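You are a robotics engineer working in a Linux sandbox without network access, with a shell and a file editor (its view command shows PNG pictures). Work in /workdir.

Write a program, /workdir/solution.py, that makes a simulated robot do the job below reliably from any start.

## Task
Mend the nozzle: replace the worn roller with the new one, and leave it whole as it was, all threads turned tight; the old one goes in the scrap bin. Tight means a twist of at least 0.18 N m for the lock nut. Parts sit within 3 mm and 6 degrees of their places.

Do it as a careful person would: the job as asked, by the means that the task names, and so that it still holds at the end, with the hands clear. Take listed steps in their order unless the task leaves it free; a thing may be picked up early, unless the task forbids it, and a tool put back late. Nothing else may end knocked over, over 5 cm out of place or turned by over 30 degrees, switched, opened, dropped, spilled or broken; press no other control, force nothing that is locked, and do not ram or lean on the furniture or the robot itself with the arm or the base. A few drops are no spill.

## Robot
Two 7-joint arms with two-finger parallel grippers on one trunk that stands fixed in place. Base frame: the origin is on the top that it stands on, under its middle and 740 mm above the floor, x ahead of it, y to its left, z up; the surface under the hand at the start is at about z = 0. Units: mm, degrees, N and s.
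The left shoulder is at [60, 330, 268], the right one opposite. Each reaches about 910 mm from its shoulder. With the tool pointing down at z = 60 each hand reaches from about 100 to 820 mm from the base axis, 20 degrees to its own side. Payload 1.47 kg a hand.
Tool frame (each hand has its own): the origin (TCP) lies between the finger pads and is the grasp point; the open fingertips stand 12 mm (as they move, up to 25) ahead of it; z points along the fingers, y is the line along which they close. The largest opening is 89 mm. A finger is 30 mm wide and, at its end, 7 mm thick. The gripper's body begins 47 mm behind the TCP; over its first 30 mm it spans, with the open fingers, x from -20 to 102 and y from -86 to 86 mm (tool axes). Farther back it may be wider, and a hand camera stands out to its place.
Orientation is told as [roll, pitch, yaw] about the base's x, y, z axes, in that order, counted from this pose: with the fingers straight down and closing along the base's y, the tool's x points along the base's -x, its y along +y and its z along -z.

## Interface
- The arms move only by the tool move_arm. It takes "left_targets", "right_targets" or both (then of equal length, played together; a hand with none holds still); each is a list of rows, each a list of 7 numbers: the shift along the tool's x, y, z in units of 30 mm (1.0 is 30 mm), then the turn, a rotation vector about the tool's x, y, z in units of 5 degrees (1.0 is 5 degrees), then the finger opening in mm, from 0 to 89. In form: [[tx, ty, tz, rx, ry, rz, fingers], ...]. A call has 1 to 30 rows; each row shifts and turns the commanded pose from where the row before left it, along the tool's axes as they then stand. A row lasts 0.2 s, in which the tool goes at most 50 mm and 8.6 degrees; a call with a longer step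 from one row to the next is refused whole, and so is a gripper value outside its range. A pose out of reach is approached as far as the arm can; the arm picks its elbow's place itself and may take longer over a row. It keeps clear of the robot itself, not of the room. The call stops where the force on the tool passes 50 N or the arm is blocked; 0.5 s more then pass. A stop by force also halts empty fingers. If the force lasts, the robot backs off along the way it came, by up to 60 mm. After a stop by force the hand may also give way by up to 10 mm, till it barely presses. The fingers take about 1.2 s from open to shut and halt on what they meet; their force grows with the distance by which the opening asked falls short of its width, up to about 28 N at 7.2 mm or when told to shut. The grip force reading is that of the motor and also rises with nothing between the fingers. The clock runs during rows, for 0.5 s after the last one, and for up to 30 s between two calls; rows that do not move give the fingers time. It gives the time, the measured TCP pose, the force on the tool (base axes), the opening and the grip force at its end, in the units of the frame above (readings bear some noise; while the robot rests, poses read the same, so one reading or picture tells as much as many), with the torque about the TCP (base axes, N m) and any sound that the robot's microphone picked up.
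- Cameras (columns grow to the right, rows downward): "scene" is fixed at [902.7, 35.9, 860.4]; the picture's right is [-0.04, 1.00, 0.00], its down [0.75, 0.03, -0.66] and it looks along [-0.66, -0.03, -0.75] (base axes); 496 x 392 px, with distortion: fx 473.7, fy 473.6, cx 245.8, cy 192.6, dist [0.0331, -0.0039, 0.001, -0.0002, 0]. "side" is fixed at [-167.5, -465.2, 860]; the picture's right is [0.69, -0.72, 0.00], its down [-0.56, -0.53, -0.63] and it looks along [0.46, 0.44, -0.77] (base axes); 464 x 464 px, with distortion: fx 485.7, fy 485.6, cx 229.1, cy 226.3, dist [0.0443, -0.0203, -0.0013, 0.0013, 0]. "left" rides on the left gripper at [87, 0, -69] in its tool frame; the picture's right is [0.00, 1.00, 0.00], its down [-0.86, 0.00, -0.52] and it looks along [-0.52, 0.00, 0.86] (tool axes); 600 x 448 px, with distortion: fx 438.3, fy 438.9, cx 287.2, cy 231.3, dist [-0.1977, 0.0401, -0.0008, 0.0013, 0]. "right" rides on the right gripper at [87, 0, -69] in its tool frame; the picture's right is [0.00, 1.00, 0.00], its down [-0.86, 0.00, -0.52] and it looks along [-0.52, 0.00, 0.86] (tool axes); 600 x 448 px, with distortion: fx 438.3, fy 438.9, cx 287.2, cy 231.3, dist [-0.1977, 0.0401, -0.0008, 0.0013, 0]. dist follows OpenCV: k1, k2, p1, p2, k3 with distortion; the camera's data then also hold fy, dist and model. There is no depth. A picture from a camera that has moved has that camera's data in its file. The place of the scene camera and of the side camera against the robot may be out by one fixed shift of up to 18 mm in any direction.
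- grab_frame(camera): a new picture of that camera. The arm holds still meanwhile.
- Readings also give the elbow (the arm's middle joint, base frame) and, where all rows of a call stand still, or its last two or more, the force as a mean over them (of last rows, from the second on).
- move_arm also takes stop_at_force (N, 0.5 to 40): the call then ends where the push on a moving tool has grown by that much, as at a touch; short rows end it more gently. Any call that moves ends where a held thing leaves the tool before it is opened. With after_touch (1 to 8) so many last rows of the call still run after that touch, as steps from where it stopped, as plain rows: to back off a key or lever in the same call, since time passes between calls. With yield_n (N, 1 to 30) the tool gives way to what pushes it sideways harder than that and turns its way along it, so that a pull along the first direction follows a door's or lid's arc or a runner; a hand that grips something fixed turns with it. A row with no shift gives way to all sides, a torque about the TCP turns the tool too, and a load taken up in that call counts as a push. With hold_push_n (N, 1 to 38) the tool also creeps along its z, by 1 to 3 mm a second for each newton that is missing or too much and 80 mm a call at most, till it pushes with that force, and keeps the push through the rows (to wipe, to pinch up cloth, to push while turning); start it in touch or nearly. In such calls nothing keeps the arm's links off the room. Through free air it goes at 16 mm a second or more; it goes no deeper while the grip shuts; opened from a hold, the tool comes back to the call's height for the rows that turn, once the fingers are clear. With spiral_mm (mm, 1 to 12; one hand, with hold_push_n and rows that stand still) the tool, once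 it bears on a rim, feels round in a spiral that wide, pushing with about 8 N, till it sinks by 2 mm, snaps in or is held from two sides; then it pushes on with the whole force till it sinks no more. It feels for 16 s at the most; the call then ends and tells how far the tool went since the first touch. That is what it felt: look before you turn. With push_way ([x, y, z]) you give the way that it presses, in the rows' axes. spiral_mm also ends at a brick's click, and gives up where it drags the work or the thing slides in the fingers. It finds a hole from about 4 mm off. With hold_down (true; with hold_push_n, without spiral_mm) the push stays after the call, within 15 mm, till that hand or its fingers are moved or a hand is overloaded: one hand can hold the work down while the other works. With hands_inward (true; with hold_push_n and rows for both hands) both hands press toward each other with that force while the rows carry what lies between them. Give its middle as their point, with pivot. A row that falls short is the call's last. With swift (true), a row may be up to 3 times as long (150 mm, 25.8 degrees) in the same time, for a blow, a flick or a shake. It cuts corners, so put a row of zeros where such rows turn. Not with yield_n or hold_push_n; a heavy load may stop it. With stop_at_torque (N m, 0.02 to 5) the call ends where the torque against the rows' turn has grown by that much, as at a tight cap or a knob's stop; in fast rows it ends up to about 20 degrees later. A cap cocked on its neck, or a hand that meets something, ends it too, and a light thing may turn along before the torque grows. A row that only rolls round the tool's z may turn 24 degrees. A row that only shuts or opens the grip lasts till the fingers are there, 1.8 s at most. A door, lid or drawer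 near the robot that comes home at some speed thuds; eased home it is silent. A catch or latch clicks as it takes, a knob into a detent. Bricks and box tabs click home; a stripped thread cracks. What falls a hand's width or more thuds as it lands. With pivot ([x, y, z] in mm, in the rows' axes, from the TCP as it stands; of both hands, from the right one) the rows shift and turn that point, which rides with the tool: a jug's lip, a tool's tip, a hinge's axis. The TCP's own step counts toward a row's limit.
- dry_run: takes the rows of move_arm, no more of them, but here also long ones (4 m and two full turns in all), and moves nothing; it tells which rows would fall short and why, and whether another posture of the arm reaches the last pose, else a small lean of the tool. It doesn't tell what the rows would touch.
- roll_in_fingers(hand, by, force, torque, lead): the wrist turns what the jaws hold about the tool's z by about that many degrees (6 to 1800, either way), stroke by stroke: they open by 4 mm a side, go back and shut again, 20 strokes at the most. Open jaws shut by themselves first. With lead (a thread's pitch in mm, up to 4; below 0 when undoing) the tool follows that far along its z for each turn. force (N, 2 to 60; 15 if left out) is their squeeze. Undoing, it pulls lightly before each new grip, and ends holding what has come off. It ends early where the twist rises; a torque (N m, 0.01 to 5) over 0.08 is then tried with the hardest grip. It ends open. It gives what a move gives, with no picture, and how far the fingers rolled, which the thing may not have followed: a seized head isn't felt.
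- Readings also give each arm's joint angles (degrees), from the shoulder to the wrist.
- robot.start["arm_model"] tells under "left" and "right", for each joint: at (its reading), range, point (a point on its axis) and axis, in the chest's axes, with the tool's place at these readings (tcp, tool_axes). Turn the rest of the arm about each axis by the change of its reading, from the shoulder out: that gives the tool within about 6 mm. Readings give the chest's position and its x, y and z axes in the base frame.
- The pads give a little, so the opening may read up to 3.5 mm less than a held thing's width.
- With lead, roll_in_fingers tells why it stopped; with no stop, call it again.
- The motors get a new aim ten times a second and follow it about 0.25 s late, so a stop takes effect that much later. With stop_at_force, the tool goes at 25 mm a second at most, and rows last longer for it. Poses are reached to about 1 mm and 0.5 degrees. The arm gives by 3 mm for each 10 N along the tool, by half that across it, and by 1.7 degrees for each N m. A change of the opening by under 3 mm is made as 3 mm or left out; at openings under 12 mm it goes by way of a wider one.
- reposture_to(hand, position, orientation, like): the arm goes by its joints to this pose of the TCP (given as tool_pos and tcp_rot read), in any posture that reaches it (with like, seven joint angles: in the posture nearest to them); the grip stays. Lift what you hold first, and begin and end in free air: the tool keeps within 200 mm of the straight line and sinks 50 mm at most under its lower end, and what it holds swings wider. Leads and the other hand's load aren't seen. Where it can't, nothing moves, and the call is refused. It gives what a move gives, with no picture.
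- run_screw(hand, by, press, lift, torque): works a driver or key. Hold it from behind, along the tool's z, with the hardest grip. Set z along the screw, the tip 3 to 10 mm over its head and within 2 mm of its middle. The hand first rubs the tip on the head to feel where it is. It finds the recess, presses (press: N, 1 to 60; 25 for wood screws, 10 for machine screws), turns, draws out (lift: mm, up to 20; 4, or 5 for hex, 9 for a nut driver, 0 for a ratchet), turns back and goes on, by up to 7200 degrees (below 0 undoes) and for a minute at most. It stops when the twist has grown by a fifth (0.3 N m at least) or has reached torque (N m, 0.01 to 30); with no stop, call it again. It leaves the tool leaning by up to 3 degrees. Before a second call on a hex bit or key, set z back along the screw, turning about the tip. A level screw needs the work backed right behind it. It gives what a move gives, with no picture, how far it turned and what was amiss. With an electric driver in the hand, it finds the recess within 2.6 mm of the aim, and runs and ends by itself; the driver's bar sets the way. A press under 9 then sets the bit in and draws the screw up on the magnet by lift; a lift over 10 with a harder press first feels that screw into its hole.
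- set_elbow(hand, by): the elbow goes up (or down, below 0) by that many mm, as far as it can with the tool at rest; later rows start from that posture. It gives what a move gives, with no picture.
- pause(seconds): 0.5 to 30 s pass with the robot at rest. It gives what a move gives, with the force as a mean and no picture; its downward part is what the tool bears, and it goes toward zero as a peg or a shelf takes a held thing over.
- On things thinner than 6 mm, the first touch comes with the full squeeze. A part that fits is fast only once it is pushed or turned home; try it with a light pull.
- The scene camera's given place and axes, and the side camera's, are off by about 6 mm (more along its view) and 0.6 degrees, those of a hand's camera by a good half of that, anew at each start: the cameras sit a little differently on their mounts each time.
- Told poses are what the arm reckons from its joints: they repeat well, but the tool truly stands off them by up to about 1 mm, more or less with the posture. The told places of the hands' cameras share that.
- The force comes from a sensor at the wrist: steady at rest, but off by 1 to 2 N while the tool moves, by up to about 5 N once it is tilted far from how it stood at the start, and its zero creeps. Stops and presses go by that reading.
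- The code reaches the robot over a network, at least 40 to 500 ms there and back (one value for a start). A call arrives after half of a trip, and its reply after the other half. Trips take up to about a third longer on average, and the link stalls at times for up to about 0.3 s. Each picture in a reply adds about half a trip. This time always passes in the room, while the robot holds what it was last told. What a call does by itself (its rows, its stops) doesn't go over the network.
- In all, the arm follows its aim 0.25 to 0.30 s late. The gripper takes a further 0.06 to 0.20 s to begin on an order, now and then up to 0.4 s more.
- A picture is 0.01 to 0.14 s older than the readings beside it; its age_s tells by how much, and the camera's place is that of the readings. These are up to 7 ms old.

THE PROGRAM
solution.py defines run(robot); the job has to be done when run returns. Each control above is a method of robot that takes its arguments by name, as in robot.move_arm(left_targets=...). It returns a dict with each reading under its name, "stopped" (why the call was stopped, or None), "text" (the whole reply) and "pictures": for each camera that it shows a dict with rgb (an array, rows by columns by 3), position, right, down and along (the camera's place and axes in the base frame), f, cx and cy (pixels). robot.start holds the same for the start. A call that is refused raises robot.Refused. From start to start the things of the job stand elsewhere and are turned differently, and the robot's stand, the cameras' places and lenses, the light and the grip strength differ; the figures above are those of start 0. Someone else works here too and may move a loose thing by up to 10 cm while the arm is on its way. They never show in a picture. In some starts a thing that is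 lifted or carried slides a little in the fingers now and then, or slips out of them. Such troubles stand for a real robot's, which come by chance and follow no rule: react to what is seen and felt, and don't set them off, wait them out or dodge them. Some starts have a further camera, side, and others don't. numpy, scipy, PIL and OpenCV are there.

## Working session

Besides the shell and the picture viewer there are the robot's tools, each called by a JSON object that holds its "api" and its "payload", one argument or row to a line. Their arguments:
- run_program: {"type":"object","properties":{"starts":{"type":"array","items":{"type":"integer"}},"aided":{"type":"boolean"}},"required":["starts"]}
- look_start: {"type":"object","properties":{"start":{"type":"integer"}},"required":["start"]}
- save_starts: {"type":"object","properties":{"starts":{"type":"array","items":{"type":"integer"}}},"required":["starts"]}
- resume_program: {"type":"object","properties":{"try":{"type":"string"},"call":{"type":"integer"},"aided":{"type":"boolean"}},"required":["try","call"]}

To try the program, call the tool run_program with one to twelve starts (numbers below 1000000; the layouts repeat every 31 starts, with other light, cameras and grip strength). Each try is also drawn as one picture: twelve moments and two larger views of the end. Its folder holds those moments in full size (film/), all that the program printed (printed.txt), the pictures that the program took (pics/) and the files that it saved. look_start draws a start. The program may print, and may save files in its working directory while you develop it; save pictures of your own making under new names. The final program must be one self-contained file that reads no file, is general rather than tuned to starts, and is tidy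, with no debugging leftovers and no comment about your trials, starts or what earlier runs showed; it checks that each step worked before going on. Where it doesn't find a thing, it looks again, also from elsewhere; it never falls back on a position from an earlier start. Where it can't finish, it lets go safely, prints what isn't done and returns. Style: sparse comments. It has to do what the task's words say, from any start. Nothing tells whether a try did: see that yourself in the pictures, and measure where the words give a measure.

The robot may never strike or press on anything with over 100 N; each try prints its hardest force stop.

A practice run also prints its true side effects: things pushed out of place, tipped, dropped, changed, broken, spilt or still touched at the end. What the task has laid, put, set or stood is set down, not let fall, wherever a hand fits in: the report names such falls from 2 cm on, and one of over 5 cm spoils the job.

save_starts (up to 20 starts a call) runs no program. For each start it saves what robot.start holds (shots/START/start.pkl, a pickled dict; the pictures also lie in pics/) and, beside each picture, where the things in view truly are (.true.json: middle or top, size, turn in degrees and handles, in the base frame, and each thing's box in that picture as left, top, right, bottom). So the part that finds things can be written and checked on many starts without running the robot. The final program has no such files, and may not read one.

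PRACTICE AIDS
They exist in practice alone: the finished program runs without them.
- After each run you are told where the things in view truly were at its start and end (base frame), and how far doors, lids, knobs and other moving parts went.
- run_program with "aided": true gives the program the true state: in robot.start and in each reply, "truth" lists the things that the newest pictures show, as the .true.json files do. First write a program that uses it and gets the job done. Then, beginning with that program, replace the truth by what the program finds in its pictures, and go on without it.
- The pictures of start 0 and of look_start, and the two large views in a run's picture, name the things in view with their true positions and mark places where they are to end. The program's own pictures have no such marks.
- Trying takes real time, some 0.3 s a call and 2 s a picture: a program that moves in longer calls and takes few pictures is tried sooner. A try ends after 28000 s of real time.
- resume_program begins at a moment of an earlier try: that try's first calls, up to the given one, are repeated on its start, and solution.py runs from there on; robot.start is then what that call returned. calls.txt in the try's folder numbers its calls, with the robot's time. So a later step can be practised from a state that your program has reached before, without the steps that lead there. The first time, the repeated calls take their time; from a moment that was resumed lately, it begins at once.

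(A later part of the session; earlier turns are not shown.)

```bash
cd /workdir; for s in 3 4 9; do echo "#### $s"; sed -n '/== putting back/,$p' runs/026_start$s/log.txt | grep -v '^elbow\|^twists' | cut -c1-160 | head -42; done; echo; grep -h '^slip' runs/026_start*/log.txt | cut -c1-200
```

```text
#### 3
== putting back the sole plate 611.8 call 317
loc lock nut <386.4 57.4 11.8 / 1.2 -0.6 14.4> 0.9
hover lock nut (-1.6 -0.8 -0) 0.97
pick lock nut [r t638 p 380.6 58.5 32.1 F -1 0 -0 T -0.05 -0.08 0.01 w36.1] 31.81
slip [r t645 p 369.8 -42.9 107.7 F -0 0 -0 T 0 -0.05 0 w0.0 STOP] stopped in row 4 (right hand): the held thing left the tool; the commanded pose is now the mea
!! Setback: the lock nut slipped out of the fingers.
unseen lock nut [r t649 p 354.7 -18.1 215.7 F -0 1 0 T -0.08 -0.05 -0.01 w80.3]
unseen lock nut [r t652 p 389 -18.4 215.9 F -1 -0 0 T 0.03 -0.12 -0.01 w88.9]
unseen lock nut [r t656 p 338.9 -47.2 215.3 F -0 0 0 T -0.05 -0.02 0.01 w88.9]
unseen lock nut [r t661 p 405.3 -47.2 215.1 F -1 0 0 T -0.01 -0.09 0 w88.9]
unseen lock nut [r t684 p 306.5 -170.9 205.6 F -0 0 0 T -0.01 -0.07 -0.01 w88.9]
unseen lock nut [r t686 p 274.2 -170.8 205.3 F -0 1 0 T -0.11 -0.06 -0.01 w88.9]
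unseen lock nut [r t690 p 323.5 -199.6 205.9 F -1 0 0 T -0.06 -0.12 0 w88.9]
unseen lock nut [r t695 p 257.8 -199.3 206 F -0 1 1 T -0.07 -0.03 0 w88.9]
!! Setback: the lock nut is not to be seen.
unseen lock nut [r t719 p 306 -170.3 204.1 F 0 0 0 T -0.04 -0.01 0 w88.9]
unseen lock nut [r t721 p 272.9 -170.1 205.6 F 0 0 -0 T -0.04 0.01 0 w88.9]
unseen lock nut [r t725 p 323.2 -199 205.4 F -1 0 0 T 0 -0.1 0 w88.9]
unseen lock nut [r t728 p 306.4 -227.3 206 F -0 0 -0 T 0 -0.07 0.01 w88.9]
unseen lock nut [r t750 p 305.2 -170 203.7 F -0 0 0 T -0.02 -0.02 -0.01 w88.9]
unseen lock nut [r t752 p 272.6 -170.1 205.1 F -0 0 0 T -0.03 -0.07 -0.01 w88.9]
unseen lock nut [r t756 p 322.7 -199.2 205.1 F -0 0 0 T 0.01 -0.06 -0.01 w88.9]
unseen lock nut [r t762 p 256.4 -198.8 204.6 F -0 0 0 T -0.05 -0.05 0 w88.9]
!! Setback: the lock nut is not to be seen.
unseen lock nut [r t786 p 307.2 -169.5 203.8 F -0 0 0 T -0.01 -0.07 0 w88.9]
unseen lock nut [r t789 p 274.2 -169.7 206.4 F -0 0 1 T -0.04 -0.02 0 w88.9]
unseen lock nut [r t792 p 324.2 -198.9 205.9 F -1 0 0 T -0.04 -0.09 -0.01 w88.9]
unseen lock nut [r t795 p 307.3 -228.1 206.4 F -1 0 -0 T -0.04 -0.15 0.02 w88.9]
unseen lock nut [r t817 p 307.9 -170.1 205.5 F -0 -0 0 T 0.03 -0.05 -0.01 w88.9]
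unseen lock nut [r t820 p 272.5 -170.4 205.5 F -0 1 0 T -0.09 -0.03 -0.01 w88.9]
unseen lock nut [r t824 p 322.4 -199.2 205.7 F -1 1 0 T -0.08 -0.11 -0.01 w88.9]
unseen lock nut [r t830 p 256.4 -199.1 205.5 F -0 0 0 T -0.03 -0.02 0 w88.9]
!! Setback: the lock nut is not to be seen.
unseen lock nut [r t856 p 309.1 -171.2 205.2 F -0 0 0 T -0.03 -0.06 -0.01 w88.9]
unseen lock nut [r t859 p 272.7 -170.5 204.6 F -0 1 0 T -0.11 -0.04 -0.01 w88.9]
unseen lock nut [r t863 p 322.6 -199.7 204.9 F -0 0 0 T 0.01 -0.05 0 w88.9]
unseen lock nut [r t865 p 305.7 -228.5 205.2 F -1 0 -0 T -0.01 -0.11 0.02 w88.9]
unseen lock nut [r t887 p 306.2 -169.8 204.4 F -1 0 0 T -0.03 -0.11 -0.03 w88.9]
unseen lock nut [r t890 p 273.7 -170.4 206.1 F -1 1 0 T -0.07 -0.13 -0.02 w88.9]
unseen lock nut [r t894 p 323.7 -198.9 206 F -1 0 0 T 0 -0.11 0 w88.9]
unseen lock nut [r t896 p 306.9 -227.9 206.3 F -1 0 1 T -0.02 -0.13 0.01 w88.9]
!! Setback: the lock nut is not to be seen.
#### 4
== putting back the sole plate 728 call 334
loc lock nut <371.8 -116.4 10.9 / -1.1 0.5 44.6> 0.94
hover lock nut (0.2 -0.2 0.4) 1
pick lock nut [r t751 p 372.1 -111.2 31.1 F -0 0 -0 T -0.03 -0.06 0.02 w36.4] 30.91
held lock nut <0.5 0.3 -0.6 / -0 -0.2 0> 0.54
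stud (1.7 -0.1) 1
set 3.12 [r t765 p 353.8 -0.9 78.5 F -1 0 0 T -0.08 -0.07 0.01 w26.0 STOP]
spiral -1.53 [r t773 p 353.6 -1 73.8 F -1 -0 6 T -0.11 -0.11 -0.01 w26.0 STOP]
hover lock nut (-0.1 -0.3 -0.5) 0.99
loc lock nut <353.6 -5.5 48.6 / -0.3 0.6 -69> 0.97
== tightening the right lock nut 945 call 431
loc lock nut <384.1 255.4 11.5 / -0.1 -0.6 44.2> 0.93
hover lock nut (-0.1 0.4 0.5) 0.88
pick lock nut [l t974 p 380.8 259 32.1 F 0 1 0 T -0.24 0.06 -0.02 w35.9] 31.47
slip [l t979 p 381.8 259 89.9 F 0 1 0 T -0.21 0.02 -0.03 w0.0 STOP] stopped in row 13 (left hand): the held thing left the tool; the commanded pose is now the m
!! Setback: the lock nut slipped out of the fingers.
loc lock nut <349.5 269.1 5 / -176.6 -2.3 153.7> 0.85
hover lock nut (0.2 0.3 0.6) 0.96
pick lock nut [l t994 p 354.4 271.6 94.6 F 0 1 1 T -0.22 0.05 -0.02 w35.6 STOP] 26.5
!! Setback: the fingers can't get at the lock nut.
unseen lock nut [l t1009 p 282.4 307.7 278.7 F 0 1 0 T -0.21 0.03 0.01 w88.4]
unseen lock nut [l t1021 p 282.8 230.7 279.3 F 1 1 0 T -0.24 0.05 0.01 w88.4]
loc lock nut <349.5 269.1 5 / 179.7 -3.1 -150> 0.81
hover lock nut (0 0.3 0.6) 0.97
pick lock nut [l t1037 p 353.6 271.5 94.7 F 0 2 1 T -0.24 0.08 -0.01 w35.6 STOP] 26.5
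!! Setback: the fingers can't get at the lock nut.
unseen lock nut [l t1051 p 294.8 323.4 280 F 0 1 0 T -0.22 0.04 0.01 w88.9]
unseen lock nut [l t1062 p 281.7 231.3 277.7 F 0 1 0 T -0.23 0.04 0.01 w88.9]
unseen lock nut [l t1083 p 288.9 -29.3 204 F 0 1 0 T -0.23 0.01 -0.02 w88.9]
unseen lock nut [l t1086 p 260.6 -13.3 206 F 1 1 0 T -0.24 0.06 0.01 w88.9]
unseen lock nut [l t1092 p 317.4 -14.4 205.1 F 0 1 0 T -0.22 0.05 -0.04 w88.9]
unseen lock nut [l t1095 p 316.9 19.6 205.7 F 0 1 0 T -0.24 0.05 -0.04 w88.9]
!! Setback: the lock nut is not to be seen.
unseen lock nut [l t1109 p 290.8 -29.3 204.5 F 1 1 0 T -0.23 0.06 -0.03 w88.9]
unseen lock nut [l t1113 p 260.1 -13.7 204.9 F 1 1 0 T -0.22 0.07 0 w88.9]
unseen lock nut [l t1118 p 318.3 -13.7 205.1 F 0 1 0 T -0.2 0.01 -0.04 w88.9]
unseen lock nut [l t1120 p 317.8 19.3 205.6 F 0 1 0 T -0.22 0.06 -0.04 w88.9]
unseen lock nut [l t1137 p 290.9 -30 206.4 F 1 1 0 T -0.24 0.07 -0.03 w88.9]
unseen lock nut [l t1140 p 260.1 -13.4 205.5 F 1 1 0 T -0.21 0.07 0.01 w88.9]
unseen lock nut [l t1145 p 318.1 -13.5 205.3 F 1 1 0 T -0.19 0.15 -0.05 w88.9]
unseen lock nut [l t1148 p 318.2 19.3 206 F 1 1 0 T -0.19 0.07 -0.03 w88.9]
!! Setback: the lock nut is not to be seen.
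#### 9
== putting back the sole plate 715.9 call 338
loc lock nut <308.2 -100.5 11.7 / -0.4 0.8 44.9> 0.91
hover lock nut (0.3 -0.3 0) 0.99
pick lock nut [r t739 p 308.3 -95.5 32.8 F 0 0 -0 T -0.02 0.03 0 w35.7] 31.67
slip [r t743 p 308.8 -95.6 85.2 F 0 0 -0 T -0.05 0.02 0 w0.0 STOP] stopped in row 12 (right hand): the held thing left the tool; the commanded pose is now the m
!! Setback: the lock nut slipped out of the fingers.
loc lock nut <307.8 -101.3 11.8 / -1.4 1.1 59.6> 0.89
hover lock nut (-0.1 0 0) 0.99
pick lock nut [r t762 p 307.8 -96.4 32.5 F 0 0 -0 T -0.06 0.05 0.01 w36.1] 31.81
held lock nut <0.8 0.1 -0.9 / 0 -0.2 -0> 0.67
stud (0.5 0.4) 0.98
set -0.29 [r t776 p 351.3 -3.1 75.4 F 0 1 0 T -0.01 0.07 0.03 w25.1 STOP]
hover lock nut (0 0.2 -0) 1
loc lock nut <351.3 -8 48.9 / -0.6 -0.9 -29.5> 0.91
== tightening the right lock nut 934.1 call 442
loc lock nut <380.2 255.9 11.5 / 0.1 -0.4 45.2> 0.95
hover lock nut (-0.4 0 0.3) 0.88
pick lock nut [l t962 p 376.9 259.3 32.3 F 0 0 -0 T -0.01 0.02 0.04 w35.7] 31.54
held lock nut <1.4 -0.1 -1.1 / 0 -0.9 -0> 0.72
stud (0.9 1.2) 1
set -0.67 [l t976 p 352.5 149.7 75.1 F -0 0 -0 T 0.01 -0.04 0.04 w25.8 STOP]
hover lock nut (-0.5 -0.1 -0.1) 1
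loc lock nut <351.4 144.4 48.1 / -0.5 0 -0.2> 0.94
== tightening the left lock nut 1139 call 537
!! The nozzle is mended.

slip [r t568 p 226.6 -508.3 81.5 F -0 0 -0 T -0.03 -0.01 0 w2.8 STOP] stopped in row 10 (right hand): the held thing left the tool; the commanded pose is now the measured one
slip [r t645 p 369.8 -42.9 107.7 F -0 0 -0 T 0 -0.05 0 w0.0 STOP] stopped in row 4 (right hand): the held thing left the tool; the commanded pose is now the measured one
slip [l t515 p 283.2 68.7 89.2 F -0 1 0 T -0.15 -0.02 0 w2.3 STOP] stopped in row 8 (left hand): the held thing left the tool; the commanded pose is now the measured one
slip [l t679 p 205.8 71.8 91.3 F 0 1 0 T -0.17 0.05 0 w0.0 STOP] stopped in row 12 (left hand): the held thing left the tool; the commanded pose is now the measured one
slip [l t979 p 381.8 259 89.9 F 0 1 0 T -0.21 0.02 -0.03 w0.0 STOP] stopped in row 13 (left hand): the held thing left the tool; the commanded pose is now the measured one
slip [l t547 p 205.1 92.5 60.5 F -0 0 0 T 0 -0.05 -0.01 w0.0 STOP] stopped in row 6 (left hand): the held thing left the tool; the commanded pose is now the measured one
slip [l t668 p 201.1 68.7 99.5 F 0 0 -1 T -0.02 0.03 0.01 w0.0 STOP] stopped in row 15 (left hand): the held thing left the tool; the commanded pose is now the measured one
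slip [r t743 p 308.8 -95.6 85.2 F 0 0 -0 T -0.05 0.02 0 w0.0 STOP] stopped in row 12 (right hand): the held thing left the tool; the commanded pose is now the measured one
```

```bash
cd /workdir; for s in 8 17 3 9 13 6; do echo "#### $s"; grep -B4 -A3 'no room\|get at the sole\|missed\|held up\|roller slipped\|has moved' runs/026_start$s/log.txt | grep -v '^elbow' | cut -c1-190; done; grep -h '^unwind' runs/026_start*/log.txt | cut -c1-150;  for s in 1 2 3 5 8 9 13 17 4 6 10 27; do echo $s $(grep -c '^feel' runs/026_start$s/log.txt) $(grep '^spot' runs/026_start$s/log.txt | sed 's/spot //; s/[a-z ]*</</; s/ \/ [-0-9. ]*>/>/' | tr '\n' ' '); done
```

```text
#### 8
park sole plate 9.07 [r t404 p 206.4 -131.7 40.1 F -0 0 -1 T 0.01 -0.08 0.01 w13.9 STOP] <206 -132 -34 / 0 0 0>
spot sole plate <178 64 -34 / 0 0 0> 1955.21
park sole plate 69.97 [r t411 p 178 64.2 101 F -0 0 0 T -0.01 -0.06 0.01 w13.9 STOP] <178 64 -34 / 0 0 0>
spot sole plate <68 246 -34 / 0 0 90> 3.4004e+07
!! Setback: there is no room to put the sole plate down.
spot sole plate <68 246 -34 / 0 0 90> 3.4004e+07
--
loc sole plate <105.9 63.9 3.9 / -0.5 0 -179.8> 0.87
spot sole plate <256 478 -34 / 0 0 90> 487.57
hover sole plate (-0.6 0.2 1.9) 0.48
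pick sole plate [l t451 p 105.9 65.7 68.7 F -0 -0 0 T 0.01 -0.03 0 w17.7] 68.4
!! Setback: the fingers missed the sole plate.
loc sole plate <200.1 64 27.7 / -0.2 -27.9 0.3> 0.98
hover sole plate (-0.4 -1 -1.2) 0.7
pick sole plate [l t472 p 167.8 64 87.7 F 1 0 -1 T -0.02 -0.02 0.02 w18.0] 84.74
#### 17
== taking off the left lock nut 349.4 call 174
loc sole plate <351.2 18.5 0.1 / 0.1 0 -0.1> 1
hover sole plate (-1.2 0.5 -0.5) 0.74
pick sole plate [l t363 p 349.3 17.6 79.6 F -0 -1 0 T 0.07 -0.06 0 w17.6 STOP] 64.62
!! Setback: the fingers can't get at the sole plate.
loc sole plate <351.2 18.1 -0.2 / 0 -0 -0.1> 1
hover sole plate (-0.5 0.2 -0.1) 0.74
pick sole plate [l t377 p 351.7 18 65.1 F -0 -0 0 T 0.04 -0.06 0 w17.6 STOP] 64.26
#### 3
loc sole plate <364.9 -404.7 -34.2 / -0 -0 -0.1> 1
shell <352.7 -131 -0 / -0 -0 -0.2> 1
hover sole plate (-0 0.3 -0.1) 0.71
pick sole plate [r t570 p 365 -404.5 46.2 F -1 0 1 T -0.07 -0.04 -0.01 w17.6 STOP] 30.3
!! Setback: the fingers can't get at the sole plate.
loc sole plate <416.8 -488 -34.4 / 0.2 -0 2.5> 1
shell <352.8 -130.9 -0 / -0 -0 -0.1> 1
hover sole plate (0.3 0.2 0.4) 0.71
#### 9
loc new roller <297.1 -285.5 20.4 / -0.1 0 12> 0.79
roll -24.79
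heldup [r t537 p 285.5 -317.9 125 F 0 0 0 T -0.07 0.03 0 w52.1] <285.1 -318.5 105 / -167.6 -0.1 -78> (-15.7 -66 25.4 180.5 32.4 54.7 58.6)
!! Setback: the right hand was held up (out of reach).
loc new roller <297.2 -286.5 20.3 / 0.2 -0 11.9> 0.79
roll -27.05
hover new roller (0.1 0.3 -0.2) 0.8
#### 13
hover new roller (0 -0.1 -0.1) 0.77
pick new roller [r t563 p 227.3 -508.1 34.3 F 0 0 -0 T 0 -0.01 0 w52.0] 34.23
grip <0.1 -30.3 15.3 / 179.8 0.2 -90>
slip [r t568 p 226.6 -508.3 81.5 F -0 0 -0 T -0.03 -0.01 0 w2.8 STOP] stopped in row 10 (right hand): the held thing left the tool; the commanded pose is now the measured one
!! Setback: the new roller slipped out of the fingers.
loc new roller <199.8 -506.7 19.8 / 0.6 -0 88.7> 0.78
roll 5.59
#### 6
roll 0.16
shell <350.9 -30.1 -0 / -0 -0 0.2> 1
hover new roller (0 0 0) 0
!! Setback: the new roller has moved.
loc new roller <277.6 -378 23.6 / 0.4 0 70.9> 0.73
roll 1.87
unwind [r t190 p 310.3 -147.8 125.3 F -0 0 -0 T -0.04 -0.02 0 w31.3] (-100.2 30.4 135.3 156 -28.2 50.4 -16.7)
unwind [l t1102 p 361 78.8 239 F 0 -1 -0 T 0.1 0.03 0.02 w88.8] (-71.8 24 123.3 126.2 -27 74.8 138.6)
unwind [r t193 p 308.8 -146.9 124.8 F 0 -0 -0 T 0.01 0 0 w31.2] (-76.1 53.3 113.9 153.1 -52.2 67.2 1.9)
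unwind [r t56 p 315 70.6 199.8 F 0 -0 0 T 0.04 0 0 w88.9] (-56.7 -6.5 112.4 118.7 7.1 59 -5.3)
unwind [r t251 p 373.2 -111.7 125.3 F -0 0 0 T -0.02 -0.08 0 w31.2] (-101.6 10.6 136.4 143.7 -10.2 44.5 -32.4)
unwind [l t888 p 360.7 80.2 238.3 F 0 0 0 T -0.01 0.06 -0.01 w88.3] (-72.4 24.2 123.7 126.6 -27.1 74.7 138.6)
unwind [r t53 p 314.1 69.5 200.6 F 0 0 0 T -0.06 0.02 0 w88.9] (-57.1 -5.8 113 118.8 6.1 58.9 -4.5)
unwind [r t226 p 307.8 -95.7 125.4 F 0 0 -0 T -0.04 0.03 -0.01 w31.2] (-100.7 19.4 143.5 151.3 -16.1 45.5 -34.3)
1 2 <202 20 -34> 127.69 <308 -152 12.1> 105.11 <388 204 12.1> 114.34 <296 -420 20> 182.66
2 1 <202 -128 -34> 128.19 <352 -316 12.1> 110.6 <388 56 12.1> 115.16
3 4 <366 -404 -34> 276.12 <384 56 12.1> 264.47 <392 132 12.1> 190.63
5 5 <206 92 -34> 126.32 <308 -100 12.1> 103.68 <384 256 12.1> 114.55
8 1 <206 -132 -34> 124.64 <352 -316 12.1> 109.93 <384 56 12.1> 114.45 <178 64 -34> 1955.21 <68 246 -34> 3.4004e+07 <68 246 -34> 3.4004e+07 <256 478 -34> 487.57 <328 -404 20> 2142.55
9 2 <202 68 -34> 127.98 <308 -100 12.1> 103.31 <380 256 12.1> 114.03 <388 -288 20> 91.17
13 1 <202 -32 -34> 127.68 <304 -204 12.1> 108.67 <388 156 12.1> 116.05 <196 -508 20> 667.4
17 1 <202 20 -34> 127.42 <308 -152 12.1> 105.31 <384 204 12.1> 112.8
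4 5 <206 72 -34> 124.41 <372 -116 12.1> 112.09 <384 256 12.1> 114.11
6 1 <202 -32 -34> 127.64 <308 -204 12.1> 107.25 <392 156 12.1> 117.21
10 2 <206 -80 -34> 124.43 <352 -264 12.1> 107.22 <388 104 12.1> 114.41
27 1 <202 136 -34> 131.63 <312 0 12.1> 101.21 <384 356 12.1> 115.57
```

View /workdir/runs/026_start3/film.png

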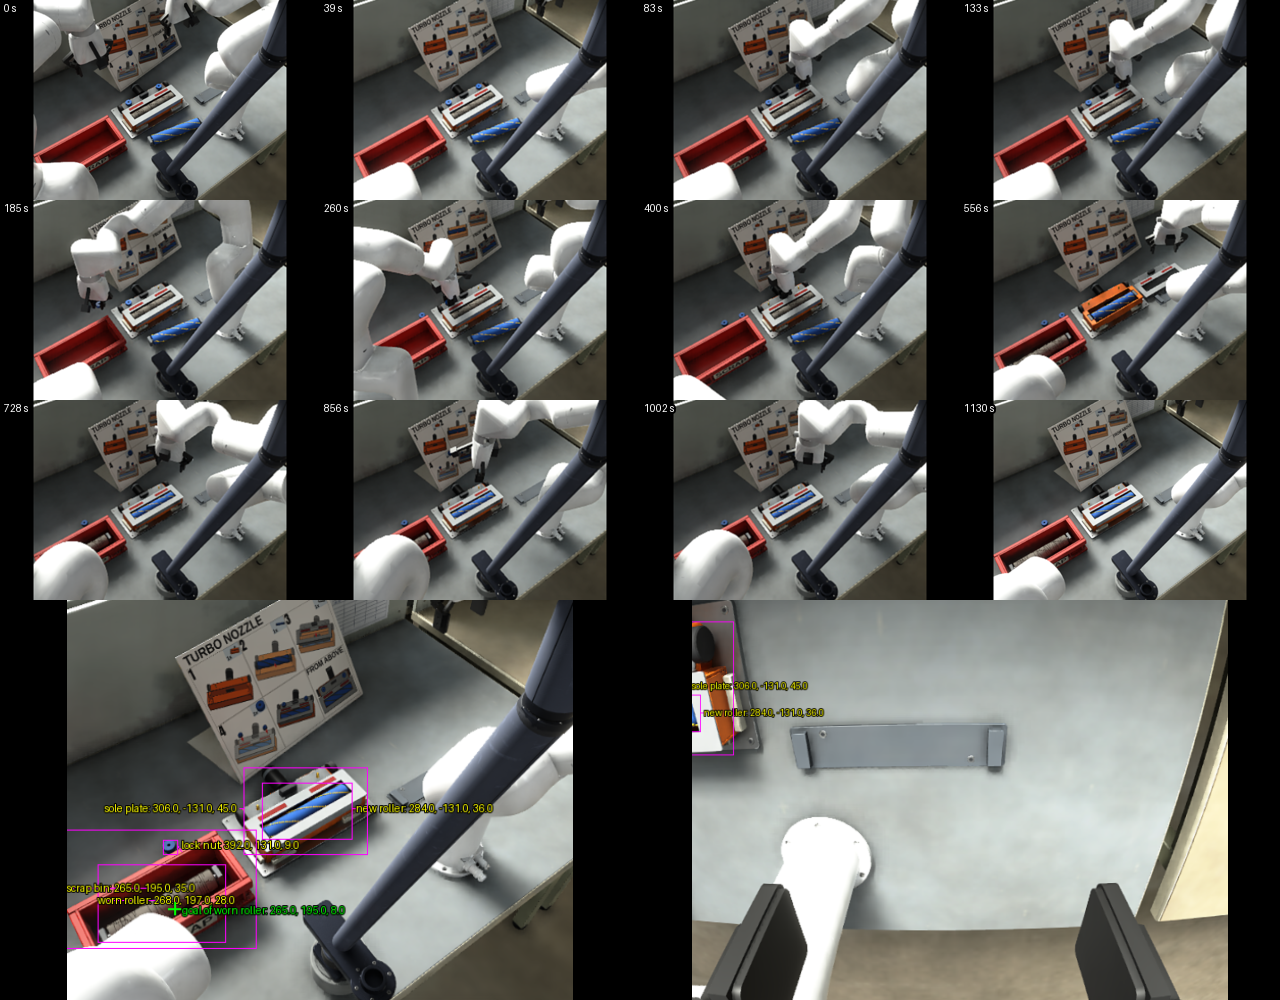

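```bash
cd /workdir; wc -l src/*.py tools/*; cat src/motion.py
```

```text
  133 src/hand.py
  615 src/job.py
  156 src/motion.py
  145 src/parts.py
  208 src/vision.py
   73 tools/base.py
    6 tools/build.sh
    1 tools/cal0.npy
   55 tools/cam.py
   22 tools/dbg.py
   36 tools/lib.py
   53 tools/log.py
   15 tools/mont.py
    4 tools/sub.py
   11 tools/summ.py
 1533 total
import contextlib
import itertools
import math

import cv2
import numpy as np
from scipy.spatial.transform import Rotation

DOWN = np.diag([-1.0, 1.0, -1.0, 1.0])
TIME_LIMIT, TRIES = 2400, 8
SHOULDERS = {"left": (60, 330), "right": (60, -330)}


def pose(x=0.0, y=0.0, z=0.0, yaw=0.0, pitch=0.0, roll=0.0):
    frame = np.eye(4)
    frame[:3, :3] = Rotation.from_euler("xyz", [roll, pitch, yaw], degrees=True).as_matrix()
    frame[:3, 3] = x, y, z
    return frame


def inv(frame):
    return np.linalg.inv(frame)


def apply(frame, points):
    return np.asarray(points, float) @ frame[:3, :3].T + frame[:3, 3]


def heading(frame):
    return math.degrees(math.atan2(-frame[0, 1], frame[1, 1]))


def turn_of(frame):
    return Rotation.from_matrix(frame[:3, :3]).as_rotvec(degrees=True)


def step_pose(six):
    frame = np.eye(4)
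    frame[:3, :3] = Rotation.from_rotvec(six[3:], degrees=True).as_matrix()
    frame[:3, 3] = six[:3]
    return frame


def raised(frame, by):
    return pose(z=by) @ frame


def at_height(frame, z):
    return raised(frame, z - frame[2, 3])


def wrapped(angle, period=360):
    return (angle + period / 2) % period - period / 2


class OutOfTime(Exception):
    pass


class Setback(Exception):
    """A try at a step went wrong; the step can be taken up again."""


class Arm:
    """One arm; `aim` tracks the commanded tool pose that the rows are relative to."""

    def __init__(self, robot, name):
        self.robot, self.name = robot, name
        self.reply = robot.start
        self.deadline = robot.start["t"] + TIME_LIMIT
        self.aim = self.tool
        self.opening = 0.0 if self.read("grasp_force") > 5 else min(self.width, 89.0)

    def read(self, key):
        return self.reply[f"{self.name}_{key}"]

    @property
    def tool(self):
        roll, pitch, yaw = self.read("tcp_rot")
        return pose(*self.read("tool_pos"), yaw, pitch, roll) @ DOWN

    @property
    def width(self):
        return self.read("grip_width")

    @property
    def force(self):
        return np.array(self.reply.get(f"{self.name}_mean force", self.read("ft_force")), float)

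    def wrist_turn(self, frame):
        """Heading counted from the wrist's end stop, and the bearing of that stop."""
        x, y = SHOULDERS[self.name]
        stop = math.degrees(math.atan2(frame[1, 3] - y, frame[0, 3] - x))
        return (heading(frame) - stop) % 360, stop

    def path(self, goal, step, turn):
        """Poses from the aim to the goal, wide of the arm's base and turning the way that the wrist allows."""
        start = self.aim
        joint = self.read("joint angles")[6]
        wound = (180 + joint if self.name == "left" else 180 - joint) + self.wrist_turn(start)[1]
        yaw0 = wound + wrapped(heading(start) - wound)
        yaw1 = sum(self.wrist_turn(goal))
        shift = goal[:3, 3] - start[:3, 3]
        if abs(wrapped(yaw1 - yaw0)) < 5 and np.linalg.norm(shift[:2]) < 50:
            yaw1 = yaw0 + wrapped(yaw1 - yaw0)
        lean0 = pose(yaw=-yaw0) @ start
        lean = turn_of(inv(lean0) @ pose(yaw=-yaw1) @ goal)
        base = np.array(SHOULDERS[self.name])
        closest = min(np.linalg.norm(start[:2, 3] - base), np.linalg.norm(goal[:2, 3] - base), 240)
        line = start[:3, 3] + np.outer(np.linspace(0, 1, 41), shift)
        out = line[:, :2] - base
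        line[:, :2] = base + out * np.maximum(closest / np.linalg.norm(out, axis=1, keepdims=True), 1)
        way = np.r_[0, np.cumsum(np.linalg.norm(np.diff(line, axis=0), axis=1) + 1e-9)]
        count = max(math.ceil(way[-1] / step), math.ceil((abs(yaw1 - yaw0) + np.linalg.norm(lean)) / turn))
        frames = [start]
        for share in np.arange(1, count + 1) / count:
            frame = pose(yaw=yaw0 + share * (yaw1 - yaw0)) @ lean0 @ step_pose([0, 0, 0, *(share * lean)])
            frame[:3, 3] = [np.interp(share * way[-1], way, axis) for axis in line.T]
            frames.append(frame)
        return frames

    def play(self, rows, **options):
        """Runs rows of (mm, degrees, opening); true if they were stopped or fell short."""
        if self.reply["t"] > self.deadline:
            raise OutOfTime
        scaled = [[float(v) for v in np.divide(row, [30, 30, 30, 5, 5, 5, 1])] for row in rows]
        self.reply = self.robot.move_arm(**{f"{self.name}_targets": scaled}, **options)
        self.opening = rows[-1][6]
        pivot = pose(*options.get("pivot", (0, 0, 0)))
        before = self.aim
        for row in rows:
            self.aim = self.aim @ pivot @ step_pose(row[:6]) @ inv(pivot)
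        miss = inv(self.aim) @ self.tool
        miss = np.r_[miss[:3, 3], turn_of(miss)]
        short = np.linalg.norm(miss[:3]) > 6 or np.linalg.norm(miss[3:]) > 4
        if self.reply["stopped"] or "hold_push_n" in options or short:
            self.aim = self.tool
        elif np.linalg.norm(self.force) < 4:
            far = np.linalg.norm(self.aim[:3, 3] - before[:3, 3]) > 60 or np.linalg.norm(miss[:3]) > 1.5
            self.aim = self.aim @ step_pose(miss * (0.7 if far else 0.25))
        return bool(self.reply["stopped"]) or (short and "hold_push_n" not in options)

    def move(self, *goals, opening=None, step=45.0, turn=8.0, rest=0, **options):
        opening = self.opening if opening is None else opening
        for goal in goals:
            frames = self.path(goal, step, turn)
            steps = [inv(a) @ b for a, b in zip(frames, frames[1:])]
            rows = [[*s[:3, 3], *turn_of(s), opening] for s in steps] + [[0] * 6 + [opening]] * rest
            for first in range(0, len(rows), 30):
                if self.play(rows[first:first + 30], **options):
                    return True
        return False

    def fingers(self, opening):
        self.play([[0] * 6 + [opening]] * 3)
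        return self.width
```

```bash
cd /workdir; cat src/vision.py src/parts.py
```

```text
# ---------------------------------------------------------------- pictures

LIGHT, RED, BLUE, TAN = np.array([[1 / 3, 1 / 3, 1 / 3], [1, -1, 0], [-1, 0, 1], [-0.7, 2, -0.6]])
CAMERA = pose(87, 0, -69, pitch=-31.1) @ pose(yaw=90)


class Eye:
    """A hand camera with its own white balance and its measured offset on the mount."""

    def __init__(self):
        self.mount = np.eye(4)
        self.gain = None


def shares(rgb):
    return np.moveaxis(rgb / (rgb.sum(2, keepdims=True) + 30), 2, 0)


class View:
    def __init__(self, picture, eye):
        self.eye = eye
        left, _, right = np.linalg.svd(np.array([picture[k] for k in ("right", "down", "along")], float).T)
        self.told = np.eye(4)
        self.told[:3, :3], self.told[:3, 3] = left @ right, picture["position"]
        self.lens = np.array([[picture["f"], 0, picture["cx"]], [0, picture["fy"], picture["cy"]], [0, 0, 1]])
        self.dist = np.array(picture["dist"], float)
        rgb = cv2.GaussianBlur(np.asarray(picture["rgb"], np.float32), (0, 0), 0.8)
        if eye.gain is None:
            lit = rgb[(rgb.min(2) > 45) & (rgb.max(2) < 240)]
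            eye.gain = 1 / np.median(lit / lit.mean(1, keepdims=True), axis=0)
        self.rgb = rgb * eye.gain

    @property
    def frame(self):
        return self.told @ self.eye.mount

    @property
    def tool(self):
        """The tool pose that goes with this picture."""
        return self.told @ inv(CAMERA)

    def project(self, points):
        local = apply(inv(self.frame), points)
        depth = np.maximum(local[:, 2], 1.0)
        x, y = np.clip(local[:, 0] / depth, -1.3, 1.3), np.clip(local[:, 1] / depth, -1.3, 1.3)
        k1, k2, p1, p2, k3 = self.dist
        r = x * x + y * y
        radial = 1 + r * (k1 + r * (k2 + r * k3))
        bent = np.c_[x * radial + 2 * p1 * x * y + p2 * (r + 2 * x * x),
                     y * radial + p1 * (r + 2 * y * y) + 2 * p2 * x * y]
        return bent * np.diag(self.lens)[:2] + self.lens[:2, 2]

    def inside(self, pixels, margin=2):
        return ((pixels >= margin) & (pixels < np.array(self.rgb.shape[1::-1]) - 1 - margin)).all(-1)

    def rays(self, pixels):
        flat = cv2.undistortPointsIter(np.asarray(pixels, float).reshape(-1, 1, 2), self.lens, self.dist,
                                       None, None, (cv2.TERM_CRITERIA_COUNT, 20, 0)).reshape(-1, 2)
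        return np.c_[flat, np.ones(len(flat))] @ self.frame[:3, :3].T

    def onto(self, pixels, z):
        rays, origin = self.rays(pixels), self.frame[:3, 3]
        return origin + rays * ((z - origin[2]) / np.minimum(rays[:, 2], -0.05))[:, None]

    @property
    def red(self):
        r, g, b = shares(self.rgb)
        return (r - g > 0.17) & (g - b < 0.07)

    @property
    def blue(self):
        r, g, b = shares(self.rgb)
        return (b - r > 0.16) & (b - g > 0.06)

    def tan(self, least):
        r, g, b = shares(cv2.GaussianBlur(self.rgb, (0, 0), 1.2))
        mask = (g - b > least) & (g - b < 0.05) & (r - g < 0.08)
        return cv2.morphologyEx(mask.astype(np.uint8), cv2.MORPH_OPEN, np.ones((9, 9), np.uint8))

    def blobs(self, mask, z, bridge=1):
        """Outlines laid onto a height, as (place with y along the length, length, width)."""
        mask = cv2.morphologyEx(mask.astype(np.uint8), cv2.MORPH_CLOSE, np.ones((bridge, bridge), np.uint8))
        found = []
        for contour in cv2.findContours(mask, cv2.RETR_EXTERNAL, cv2.CHAIN_APPROX_NONE)[0]:
            if len(contour) >= 20:
                middle, size, angle = cv2.minAreaRect(self.onto(contour, z)[:, :2].astype(np.float32))
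                found.append((pose(*middle, z, angle - 90 * (size[0] > size[1])), max(size), min(size)))
        return found

    def nearer(self, place, share):
        """The place slid along its line of sight to that share of its distance."""
        return pose(*(share - 1) * (place[:3, 3] - self.frame[:3, 3])) @ place


# ---------------------------------------------------------------- edge models
# An edge sample is a point, its tangent, a point within the shape and the colour that is stronger within.

def line(start, end, within, colour, spacing=4.0):
    start, end = np.array(start, float), np.array(end, float)
    length = np.linalg.norm(end - start)
    count = max(2, round(length / spacing))
    points = start + np.outer((np.arange(count) + 1) / (count + 1), end - start)
    return np.c_[points, np.tile(np.r_[(end - start) / length, within, colour], (count, 1))]


def rectangle(x0, x1, y0, y1, z, colour):
    corners = [(x0, y0, z), (x1, y0, z), (x1, y1, z), (x0, y1, z)]
    within = np.mean(corners, axis=0)
    return np.vstack([line(corners[i - 1], corners[i], within, colour, 4.0 if i % 2 == 0 else 2.0) for i in range(4)])


def brinks(camera, x0, x1, y0, y1, z, colour, hollow=False):
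    """Those sides of a top's or a hole's outline that hide their own wall from the camera."""
    edges = rectangle(x0, x1, y0, y1, z, colour)
    outward = np.cross(edges[:, 3:6], [0, 0, -1 if hollow else 1])
    return edges[((camera - edges[:, :3]) * outward).sum(1) < 0.15 * (camera[2] - z)]


def arc(middle, radius, within, colour, facing=0.0, half=math.pi, count=24):
    angles = facing + half * np.linspace(-1, 1, count + 2)[1:-1]
    out = np.c_[np.cos(angles), np.sin(angles), np.zeros(count)]
    return np.c_[middle + radius * out, -out[:, 1], out[:, 0], out[:, 2], np.tile(np.r_[within, colour], (count, 1))]


def cylinder(camera, radius, low, high, colour, spacing=4.0, faces=True):
    """The outline of a cylinder along z as seen from the camera, with or without its end faces."""
    facing = math.atan2(camera[1], camera[0])
    seen = math.acos(min(radius / max(math.hypot(*camera[:2]), 1e-6), 1.0))
    within = (0, 0, (low + high) / 2)
    edges = []
    for end, z in ((-1, low), (1, high)):
        middle = np.array([0, 0, z])
        if faces and end * (camera[2] - z) > 0:
            edges.append(arc(middle, radius, middle, colour, facing + math.pi, math.pi - seen))
        elif seen:
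            edges.append(arc(middle, radius, within, colour, facing, seen, 16))
        if seen:
            x, y = radius * math.cos(facing + end * seen), radius * math.sin(facing + end * seen)
            edges.append(line((x, y, low), (x, y, high), within, colour, spacing))
    return np.vstack(edges)


def beside(edges, camera, radius, low, high):
    """The samples whose lines of sight pass by a cylinder along z."""
    sight = edges[:, :3] - camera
    ends = np.sort((np.array([low, high]) - camera[2]) / (sight[:, 2:] + 1e-9), axis=1)
    nearest = np.clip(-(sight[:, :2] @ camera[:2]) / ((sight[:, :2] ** 2).sum(1) + 1e-9), *ends.T)
    return edges[np.linalg.norm(camera[:2] + nearest[:, None] * sight[:, :2], axis=1) > radius]


def match(view, place, edges, reach):
    """Seeks each sample's edge across its direction. Gives points, normals, offsets and the count in view."""
    points = apply(place, edges[:, :3])
    pixels = view.project(points)
    keep = view.inside(pixels, 4)
    if not keep.any():
        return np.zeros((0, 3)), np.zeros((0, 2)), np.zeros(0), 0
    edges, points, pixels = edges[keep], points[keep], pixels[keep]
    along = view.project(apply(place, edges[:, :3] + 0.2 * edges[:, 3:6])) - pixels
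    normals = along[:, ::-1] * [1, -1] / (np.linalg.norm(along, axis=1, keepdims=True) + 1e-9)
    normals *= np.sign(((pixels - view.project(apply(place, edges[:, 6:9]))) * normals).sum(1))[:, None]
    steps = np.arange(-reach - 2, reach + 3)
    probes = (pixels[:, None] + steps[None, :, None] * normals[:, None]).astype(np.float32)
    colours = cv2.remap(view.rgb, probes, None, cv2.INTER_LINEAR, borderMode=cv2.BORDER_REPLICATE)
    profile = (colours * edges[:, None, 9:]).sum(2)
    fall = (profile[:, :-2] - profile[:, 2:]) / 2
    before, here, after = fall[:, :-2], fall[:, 1:-1], fall[:, 2:]
    peaks = np.where((here >= before) & (here >= after), here, 0)
    best = np.argmax(peaks * np.exp(-0.5 * (steps[2:-2] / reach) ** 2), axis=1)
    before, here, after, peak = (a[np.arange(len(best)), best] for a in (before, here, after, peaks))
    offsets = best - reach + 0.5 * (after - before) / np.maximum(2 * here - before - after, 1e-6)
    good = peak > 4.0
    return points[good], normals[good], ((pixels * normals).sum(1) + offsets)[good], len(points)


def fit(views, shape, place, slack, reaches=(10, 6, 3, 2), calibrate=False):
    """Moves a shape (and with calibrate the camera's mount) onto its edges in the views.

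    slack is the expected error of the place along and about its own axes. Gives the place and the
    share of samples in view that found their edge.
    """
    start, eye = place, views[0].eye
    slack = np.r_[slack, [6, 6, 12, 1, 1, 1] if calibrate else []]
    change, score = np.zeros(len(slack)), 0.0
    mount = eye.mount

    def misses(change, matches):
        if calibrate:
            eye.mount = mount @ step_pose(change[6:])
        moved = start @ step_pose(change[:6]) @ inv(place)
        return np.concatenate([(view.project(apply(moved, points)) * normals).sum(1) - offsets
                               for view, (points, normals, offsets, _) in zip(views, matches)])

    for reach in reaches:
        matches = [match(v, place, shape(apply(inv(place), v.frame[:3, 3])), reach) for v in views]
        if sum(len(m[0]) for m in matches) < 12:
            return place, 0.0
        for _ in range(4):
            miss = misses(change, matches)
            slopes = np.array([misses(change + 0.01 * unit, matches) - miss for unit in np.eye(len(slack))]).T / 0.01
            weights = 0.25 / (1 + (miss / (0.25 * reach)) ** 2)
            change = change - np.linalg.solve(slopes.T @ (slopes * weights[:, None]) + np.diag(slack ** -2.0),
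                                              slopes.T @ (miss * weights) + change / slack ** 2)
        score = (np.abs(misses(change, matches)) < 1.5).sum() / sum(m[3] for m in matches)
        place = start @ step_pose(change[:6])
    return place, score


# ---------------------------------------------------------------- the parts
# Nozzle and plate share a frame: origin on the table under the tab, x toward the neck, y along the roller.

STUD_Y, STUD_TOP, DECK_Z, SHELF_Z, RIM_Z, PLATE_Z = 76.0, 47.5, 34.0, 37.0, 52.0, 55.0
WHEEL, BOSS = (12.5, -5.5, 5.5), (6.1, -12.1, -5.5)
NUT_STANDS, NUT_SEATED, NUT_LOOSE = 12.1, 49.1, 55.0
SEAT = pose(-68.0, 0, 36.0)
DRUM_RADIUS, DRUM_HALF, ROLLER_HALF, TUFT_RADIUS, TUFT_TWIST = 19.0, 99.5, 115.5, 21.3, 1.385
BIN_X, BIN_Y, BIN_Z, BIN_FLOOR = 70.0, 145.0, 70.0, 8.0
ALONG_Y = pose(roll=-90)
FLAT, LEVEL, FREE = (4, 4, 0.01, 0.01, 0.01, 3), (8, 8, 8, 6, 0.01, 6), (8, 8, 8, 6, 6, 6)

STRIPS = np.vstack([rectangle(-41.9, -31, y, y + 65, PLATE_Z + 0.3, RED) for y in (-95.1, 30.1)])
HOLES = np.vstack([arc((0, y, SHELF_Z), 3.8, (0, y, SHELF_Z), -LIGHT) for y in (-STUD_Y, STUD_Y)])


def plate_shape(camera):
    return np.vstack([STRIPS, brinks(camera, -87.9, -48.2, -102, 102, PLATE_Z, -LIGHT, hollow=True)])


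def held_plate_shape(camera):
    return np.vstack([STRIPS, HOLES])


def shell_shape(camera):
    edges = brinks(camera, -106.5, -29.7, -124, 124, RIM_Z, -BLUE)
    return edges[edges[:, 0] < -30]


def stud_shape(camera):
    return cylinder(camera, 2.9, SHELF_Z - 0.5, STUD_TOP, -BLUE, 1.5)


def bin_shape(camera):
    return brinks(camera, -BIN_X, BIN_X, -BIN_Y, BIN_Y, BIN_Z, RED)


def nut_shape(camera):
    edges = [beside(cylinder(camera, *one, BLUE, 2.5), camera, *other) for one, other in ((WHEEL, BOSS), (BOSS, WHEEL))]
    if abs(camera[2]) > 0.5 * np.linalg.norm(camera):
        face = np.array([0, 0, WHEEL[2] if camera[2] > 0 else BOSS[1]])
        edges.append(arc(face, 3.1, face, -BLUE))
    return np.vstack(edges)


def drum_shape(camera, colour=BLUE):
    edges = cylinder(apply(inv(ALONG_Y), camera), DRUM_RADIUS, -DRUM_HALF, DRUM_HALF, colour, faces=False)
    edges[:, :9] = apply(ALONG_Y, edges[:, :9].reshape(-1, 3)).reshape(-1, 9)
    return edges


def worn_shape(camera):
    return drum_shape(camera, TAN)


def at_hand(place):
    return 30 < place[0, 3] < 505 and abs(place[1, 3]) < 660


def best_fit(view, shape, guesses, slack, least):
    place, score = max((fit([view], shape, guess, slack) for guess in guesses), key=lambda f: f[1], default=(None, 0))
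    return [place] if score > least else []


def find_plate(view):
    strips = [place for place, length, width in view.blobs(view.red, 40) if 50 < length < 80 and width < 18]
    guesses = []
    for one, other in itertools.permutations(strips, 2):
        x, y, _ = other[:3, 3] - one[:3, 3]
        if 105 < math.hypot(x, y) < 145:
            middle = pose(*(one[:3, 3] + other[:3, 3]) / 2, math.degrees(math.atan2(-x, y)))
            guesses.append(view.nearer(middle, 125.2 / math.hypot(x, y)) @ pose(36.5, 0, -PLATE_Z))
    plates = best_fit(view, plate_shape, guesses, FREE, 0.6)
    flat = [plate @ pose(-50, 0, PLATE_Z) @ pose(pitch=math.degrees(plate[2, 0])) @ pose(50, 0, -PLATE_Z)
            for plate in plates if abs(plate[2, 0]) < 0.1]
    return best_fit(view, plate_shape, flat, LEVEL, 0.6) or plates


def find_bin(view):
    guesses = [at_height(place, 0) for place, length, width in view.blobs(view.red, BIN_Z, 5)
               if length > 1.8 * BIN_Y and width > 1.7 * BIN_X]
    return best_fit(view, bin_shape, guesses, (10, 10, 0.01, 0.01, 0.01, 5), 0.5)


def find_nuts(view):
    turns = [pose(), pose(pitch=180)] + [pose(yaw=yaw, pitch=90) for yaw in range(0, 360, 45)]
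    nuts = []
    for place, length, width in view.blobs(view.blue, 30):
        if 14 < width < 36 and length < 45 and at_hand(place):
            nuts += (best_fit(view, nut_shape, [place], (5, 5, 20, 2, 2, 1), 0.9)
                     or best_fit(view, nut_shape, [place @ turn for turn in turns], (12, 12, 12, 12, 12, 12), 0.6))
    return nuts


def find_roller(view, masks, shape):
    guesses = [view.nearer(place, share) for mask in masks for place, length, width in view.blobs(mask, 30, 11)
               if 150 < length < 290 and 25 < width < 70 and at_hand(place)
               for share in (1, 2.1 * DRUM_HALF / length)]
    return best_fit(view, shape, guesses, (8, 8, 15, 10, 0.01, 6), 0.5)


def find_new_roller(view):
    return find_roller(view, [view.blue], drum_shape)


def find_worn_roller(view):
    return find_roller(view, [view.tan(least) for least in (0.005, 0.011, 0.017)], worn_shape)


def squared(view, roller):
    """The roller's place turned about its axis to be square to its end blocks, going by its four tuft rows."""
    around, along = np.meshgrid(np.radians(np.arange(-180, 180, 3.0)), np.arange(-90, 90, 1.0))
    around, along = around.ravel(), along.ravel()
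    normals = np.c_[np.sin(around), 0 * along, np.cos(around)]
    points = TUFT_RADIUS * normals + np.outer(along, [0, 1, 0])
    sight = apply(inv(roller), view.frame[:3, 3]) - points
    pixels = view.project(apply(roller, points))
    seen = view.inside(pixels) & ((sight * normals).sum(1) > 0.6 * np.linalg.norm(sight, axis=1))
    r, g, b = view.rgb[tuple(pixels[seen].round().astype(int).T[::-1])].T
    weights = np.clip((r + g) / 2 - b + 20, 0, None) * (g > 50)
    phase = weights @ np.exp(4j * (around - np.radians(TUFT_TWIST * along))[seen])
    return roller @ pose(pitch=np.angle(phase, deg=True) / 4)


# ---------------------------------------------------------------- room on the table

TABLE_X, TABLE_Y, CELL = (60, 460), (-560, 560), 4
CELLS = np.mgrid[TABLE_X[0]:TABLE_X[1]:CELL, TABLE_Y[0]:TABLE_Y[1]:CELL, 0:1].reshape(3, -1).T
CELL_ROWS = len(range(*TABLE_X, CELL))


def bare_table(view):
    """For each cell, whether it is seen as part of a wide, plain, grey area."""
    rgb = cv2.GaussianBlur(view.rgb, (0, 0), 1.0) + 20
    light = np.log(rgb.mean(2))
    plain = (np.hypot(*np.gradient(light)) < 0.022) & (np.ptp(rgb, axis=2) < 0.25 * rgb.mean(2)) & (light > 3.9)
    _, labels, stats, _ = cv2.connectedComponentsWithStats(
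        cv2.morphologyEx(plain.astype(np.uint8), cv2.MORPH_OPEN, np.ones((7, 7), np.uint8)), connectivity=4)
    wide = (stats[:, cv2.CC_STAT_AREA] > 0.06 * plain.size)[labels] & (labels > 0)
    pixels = view.project(CELLS)
    bare = view.inside(pixels)
    bare[bare] = wide[tuple(pixels[bare].round().astype(int).T[::-1])]
    return bare
```

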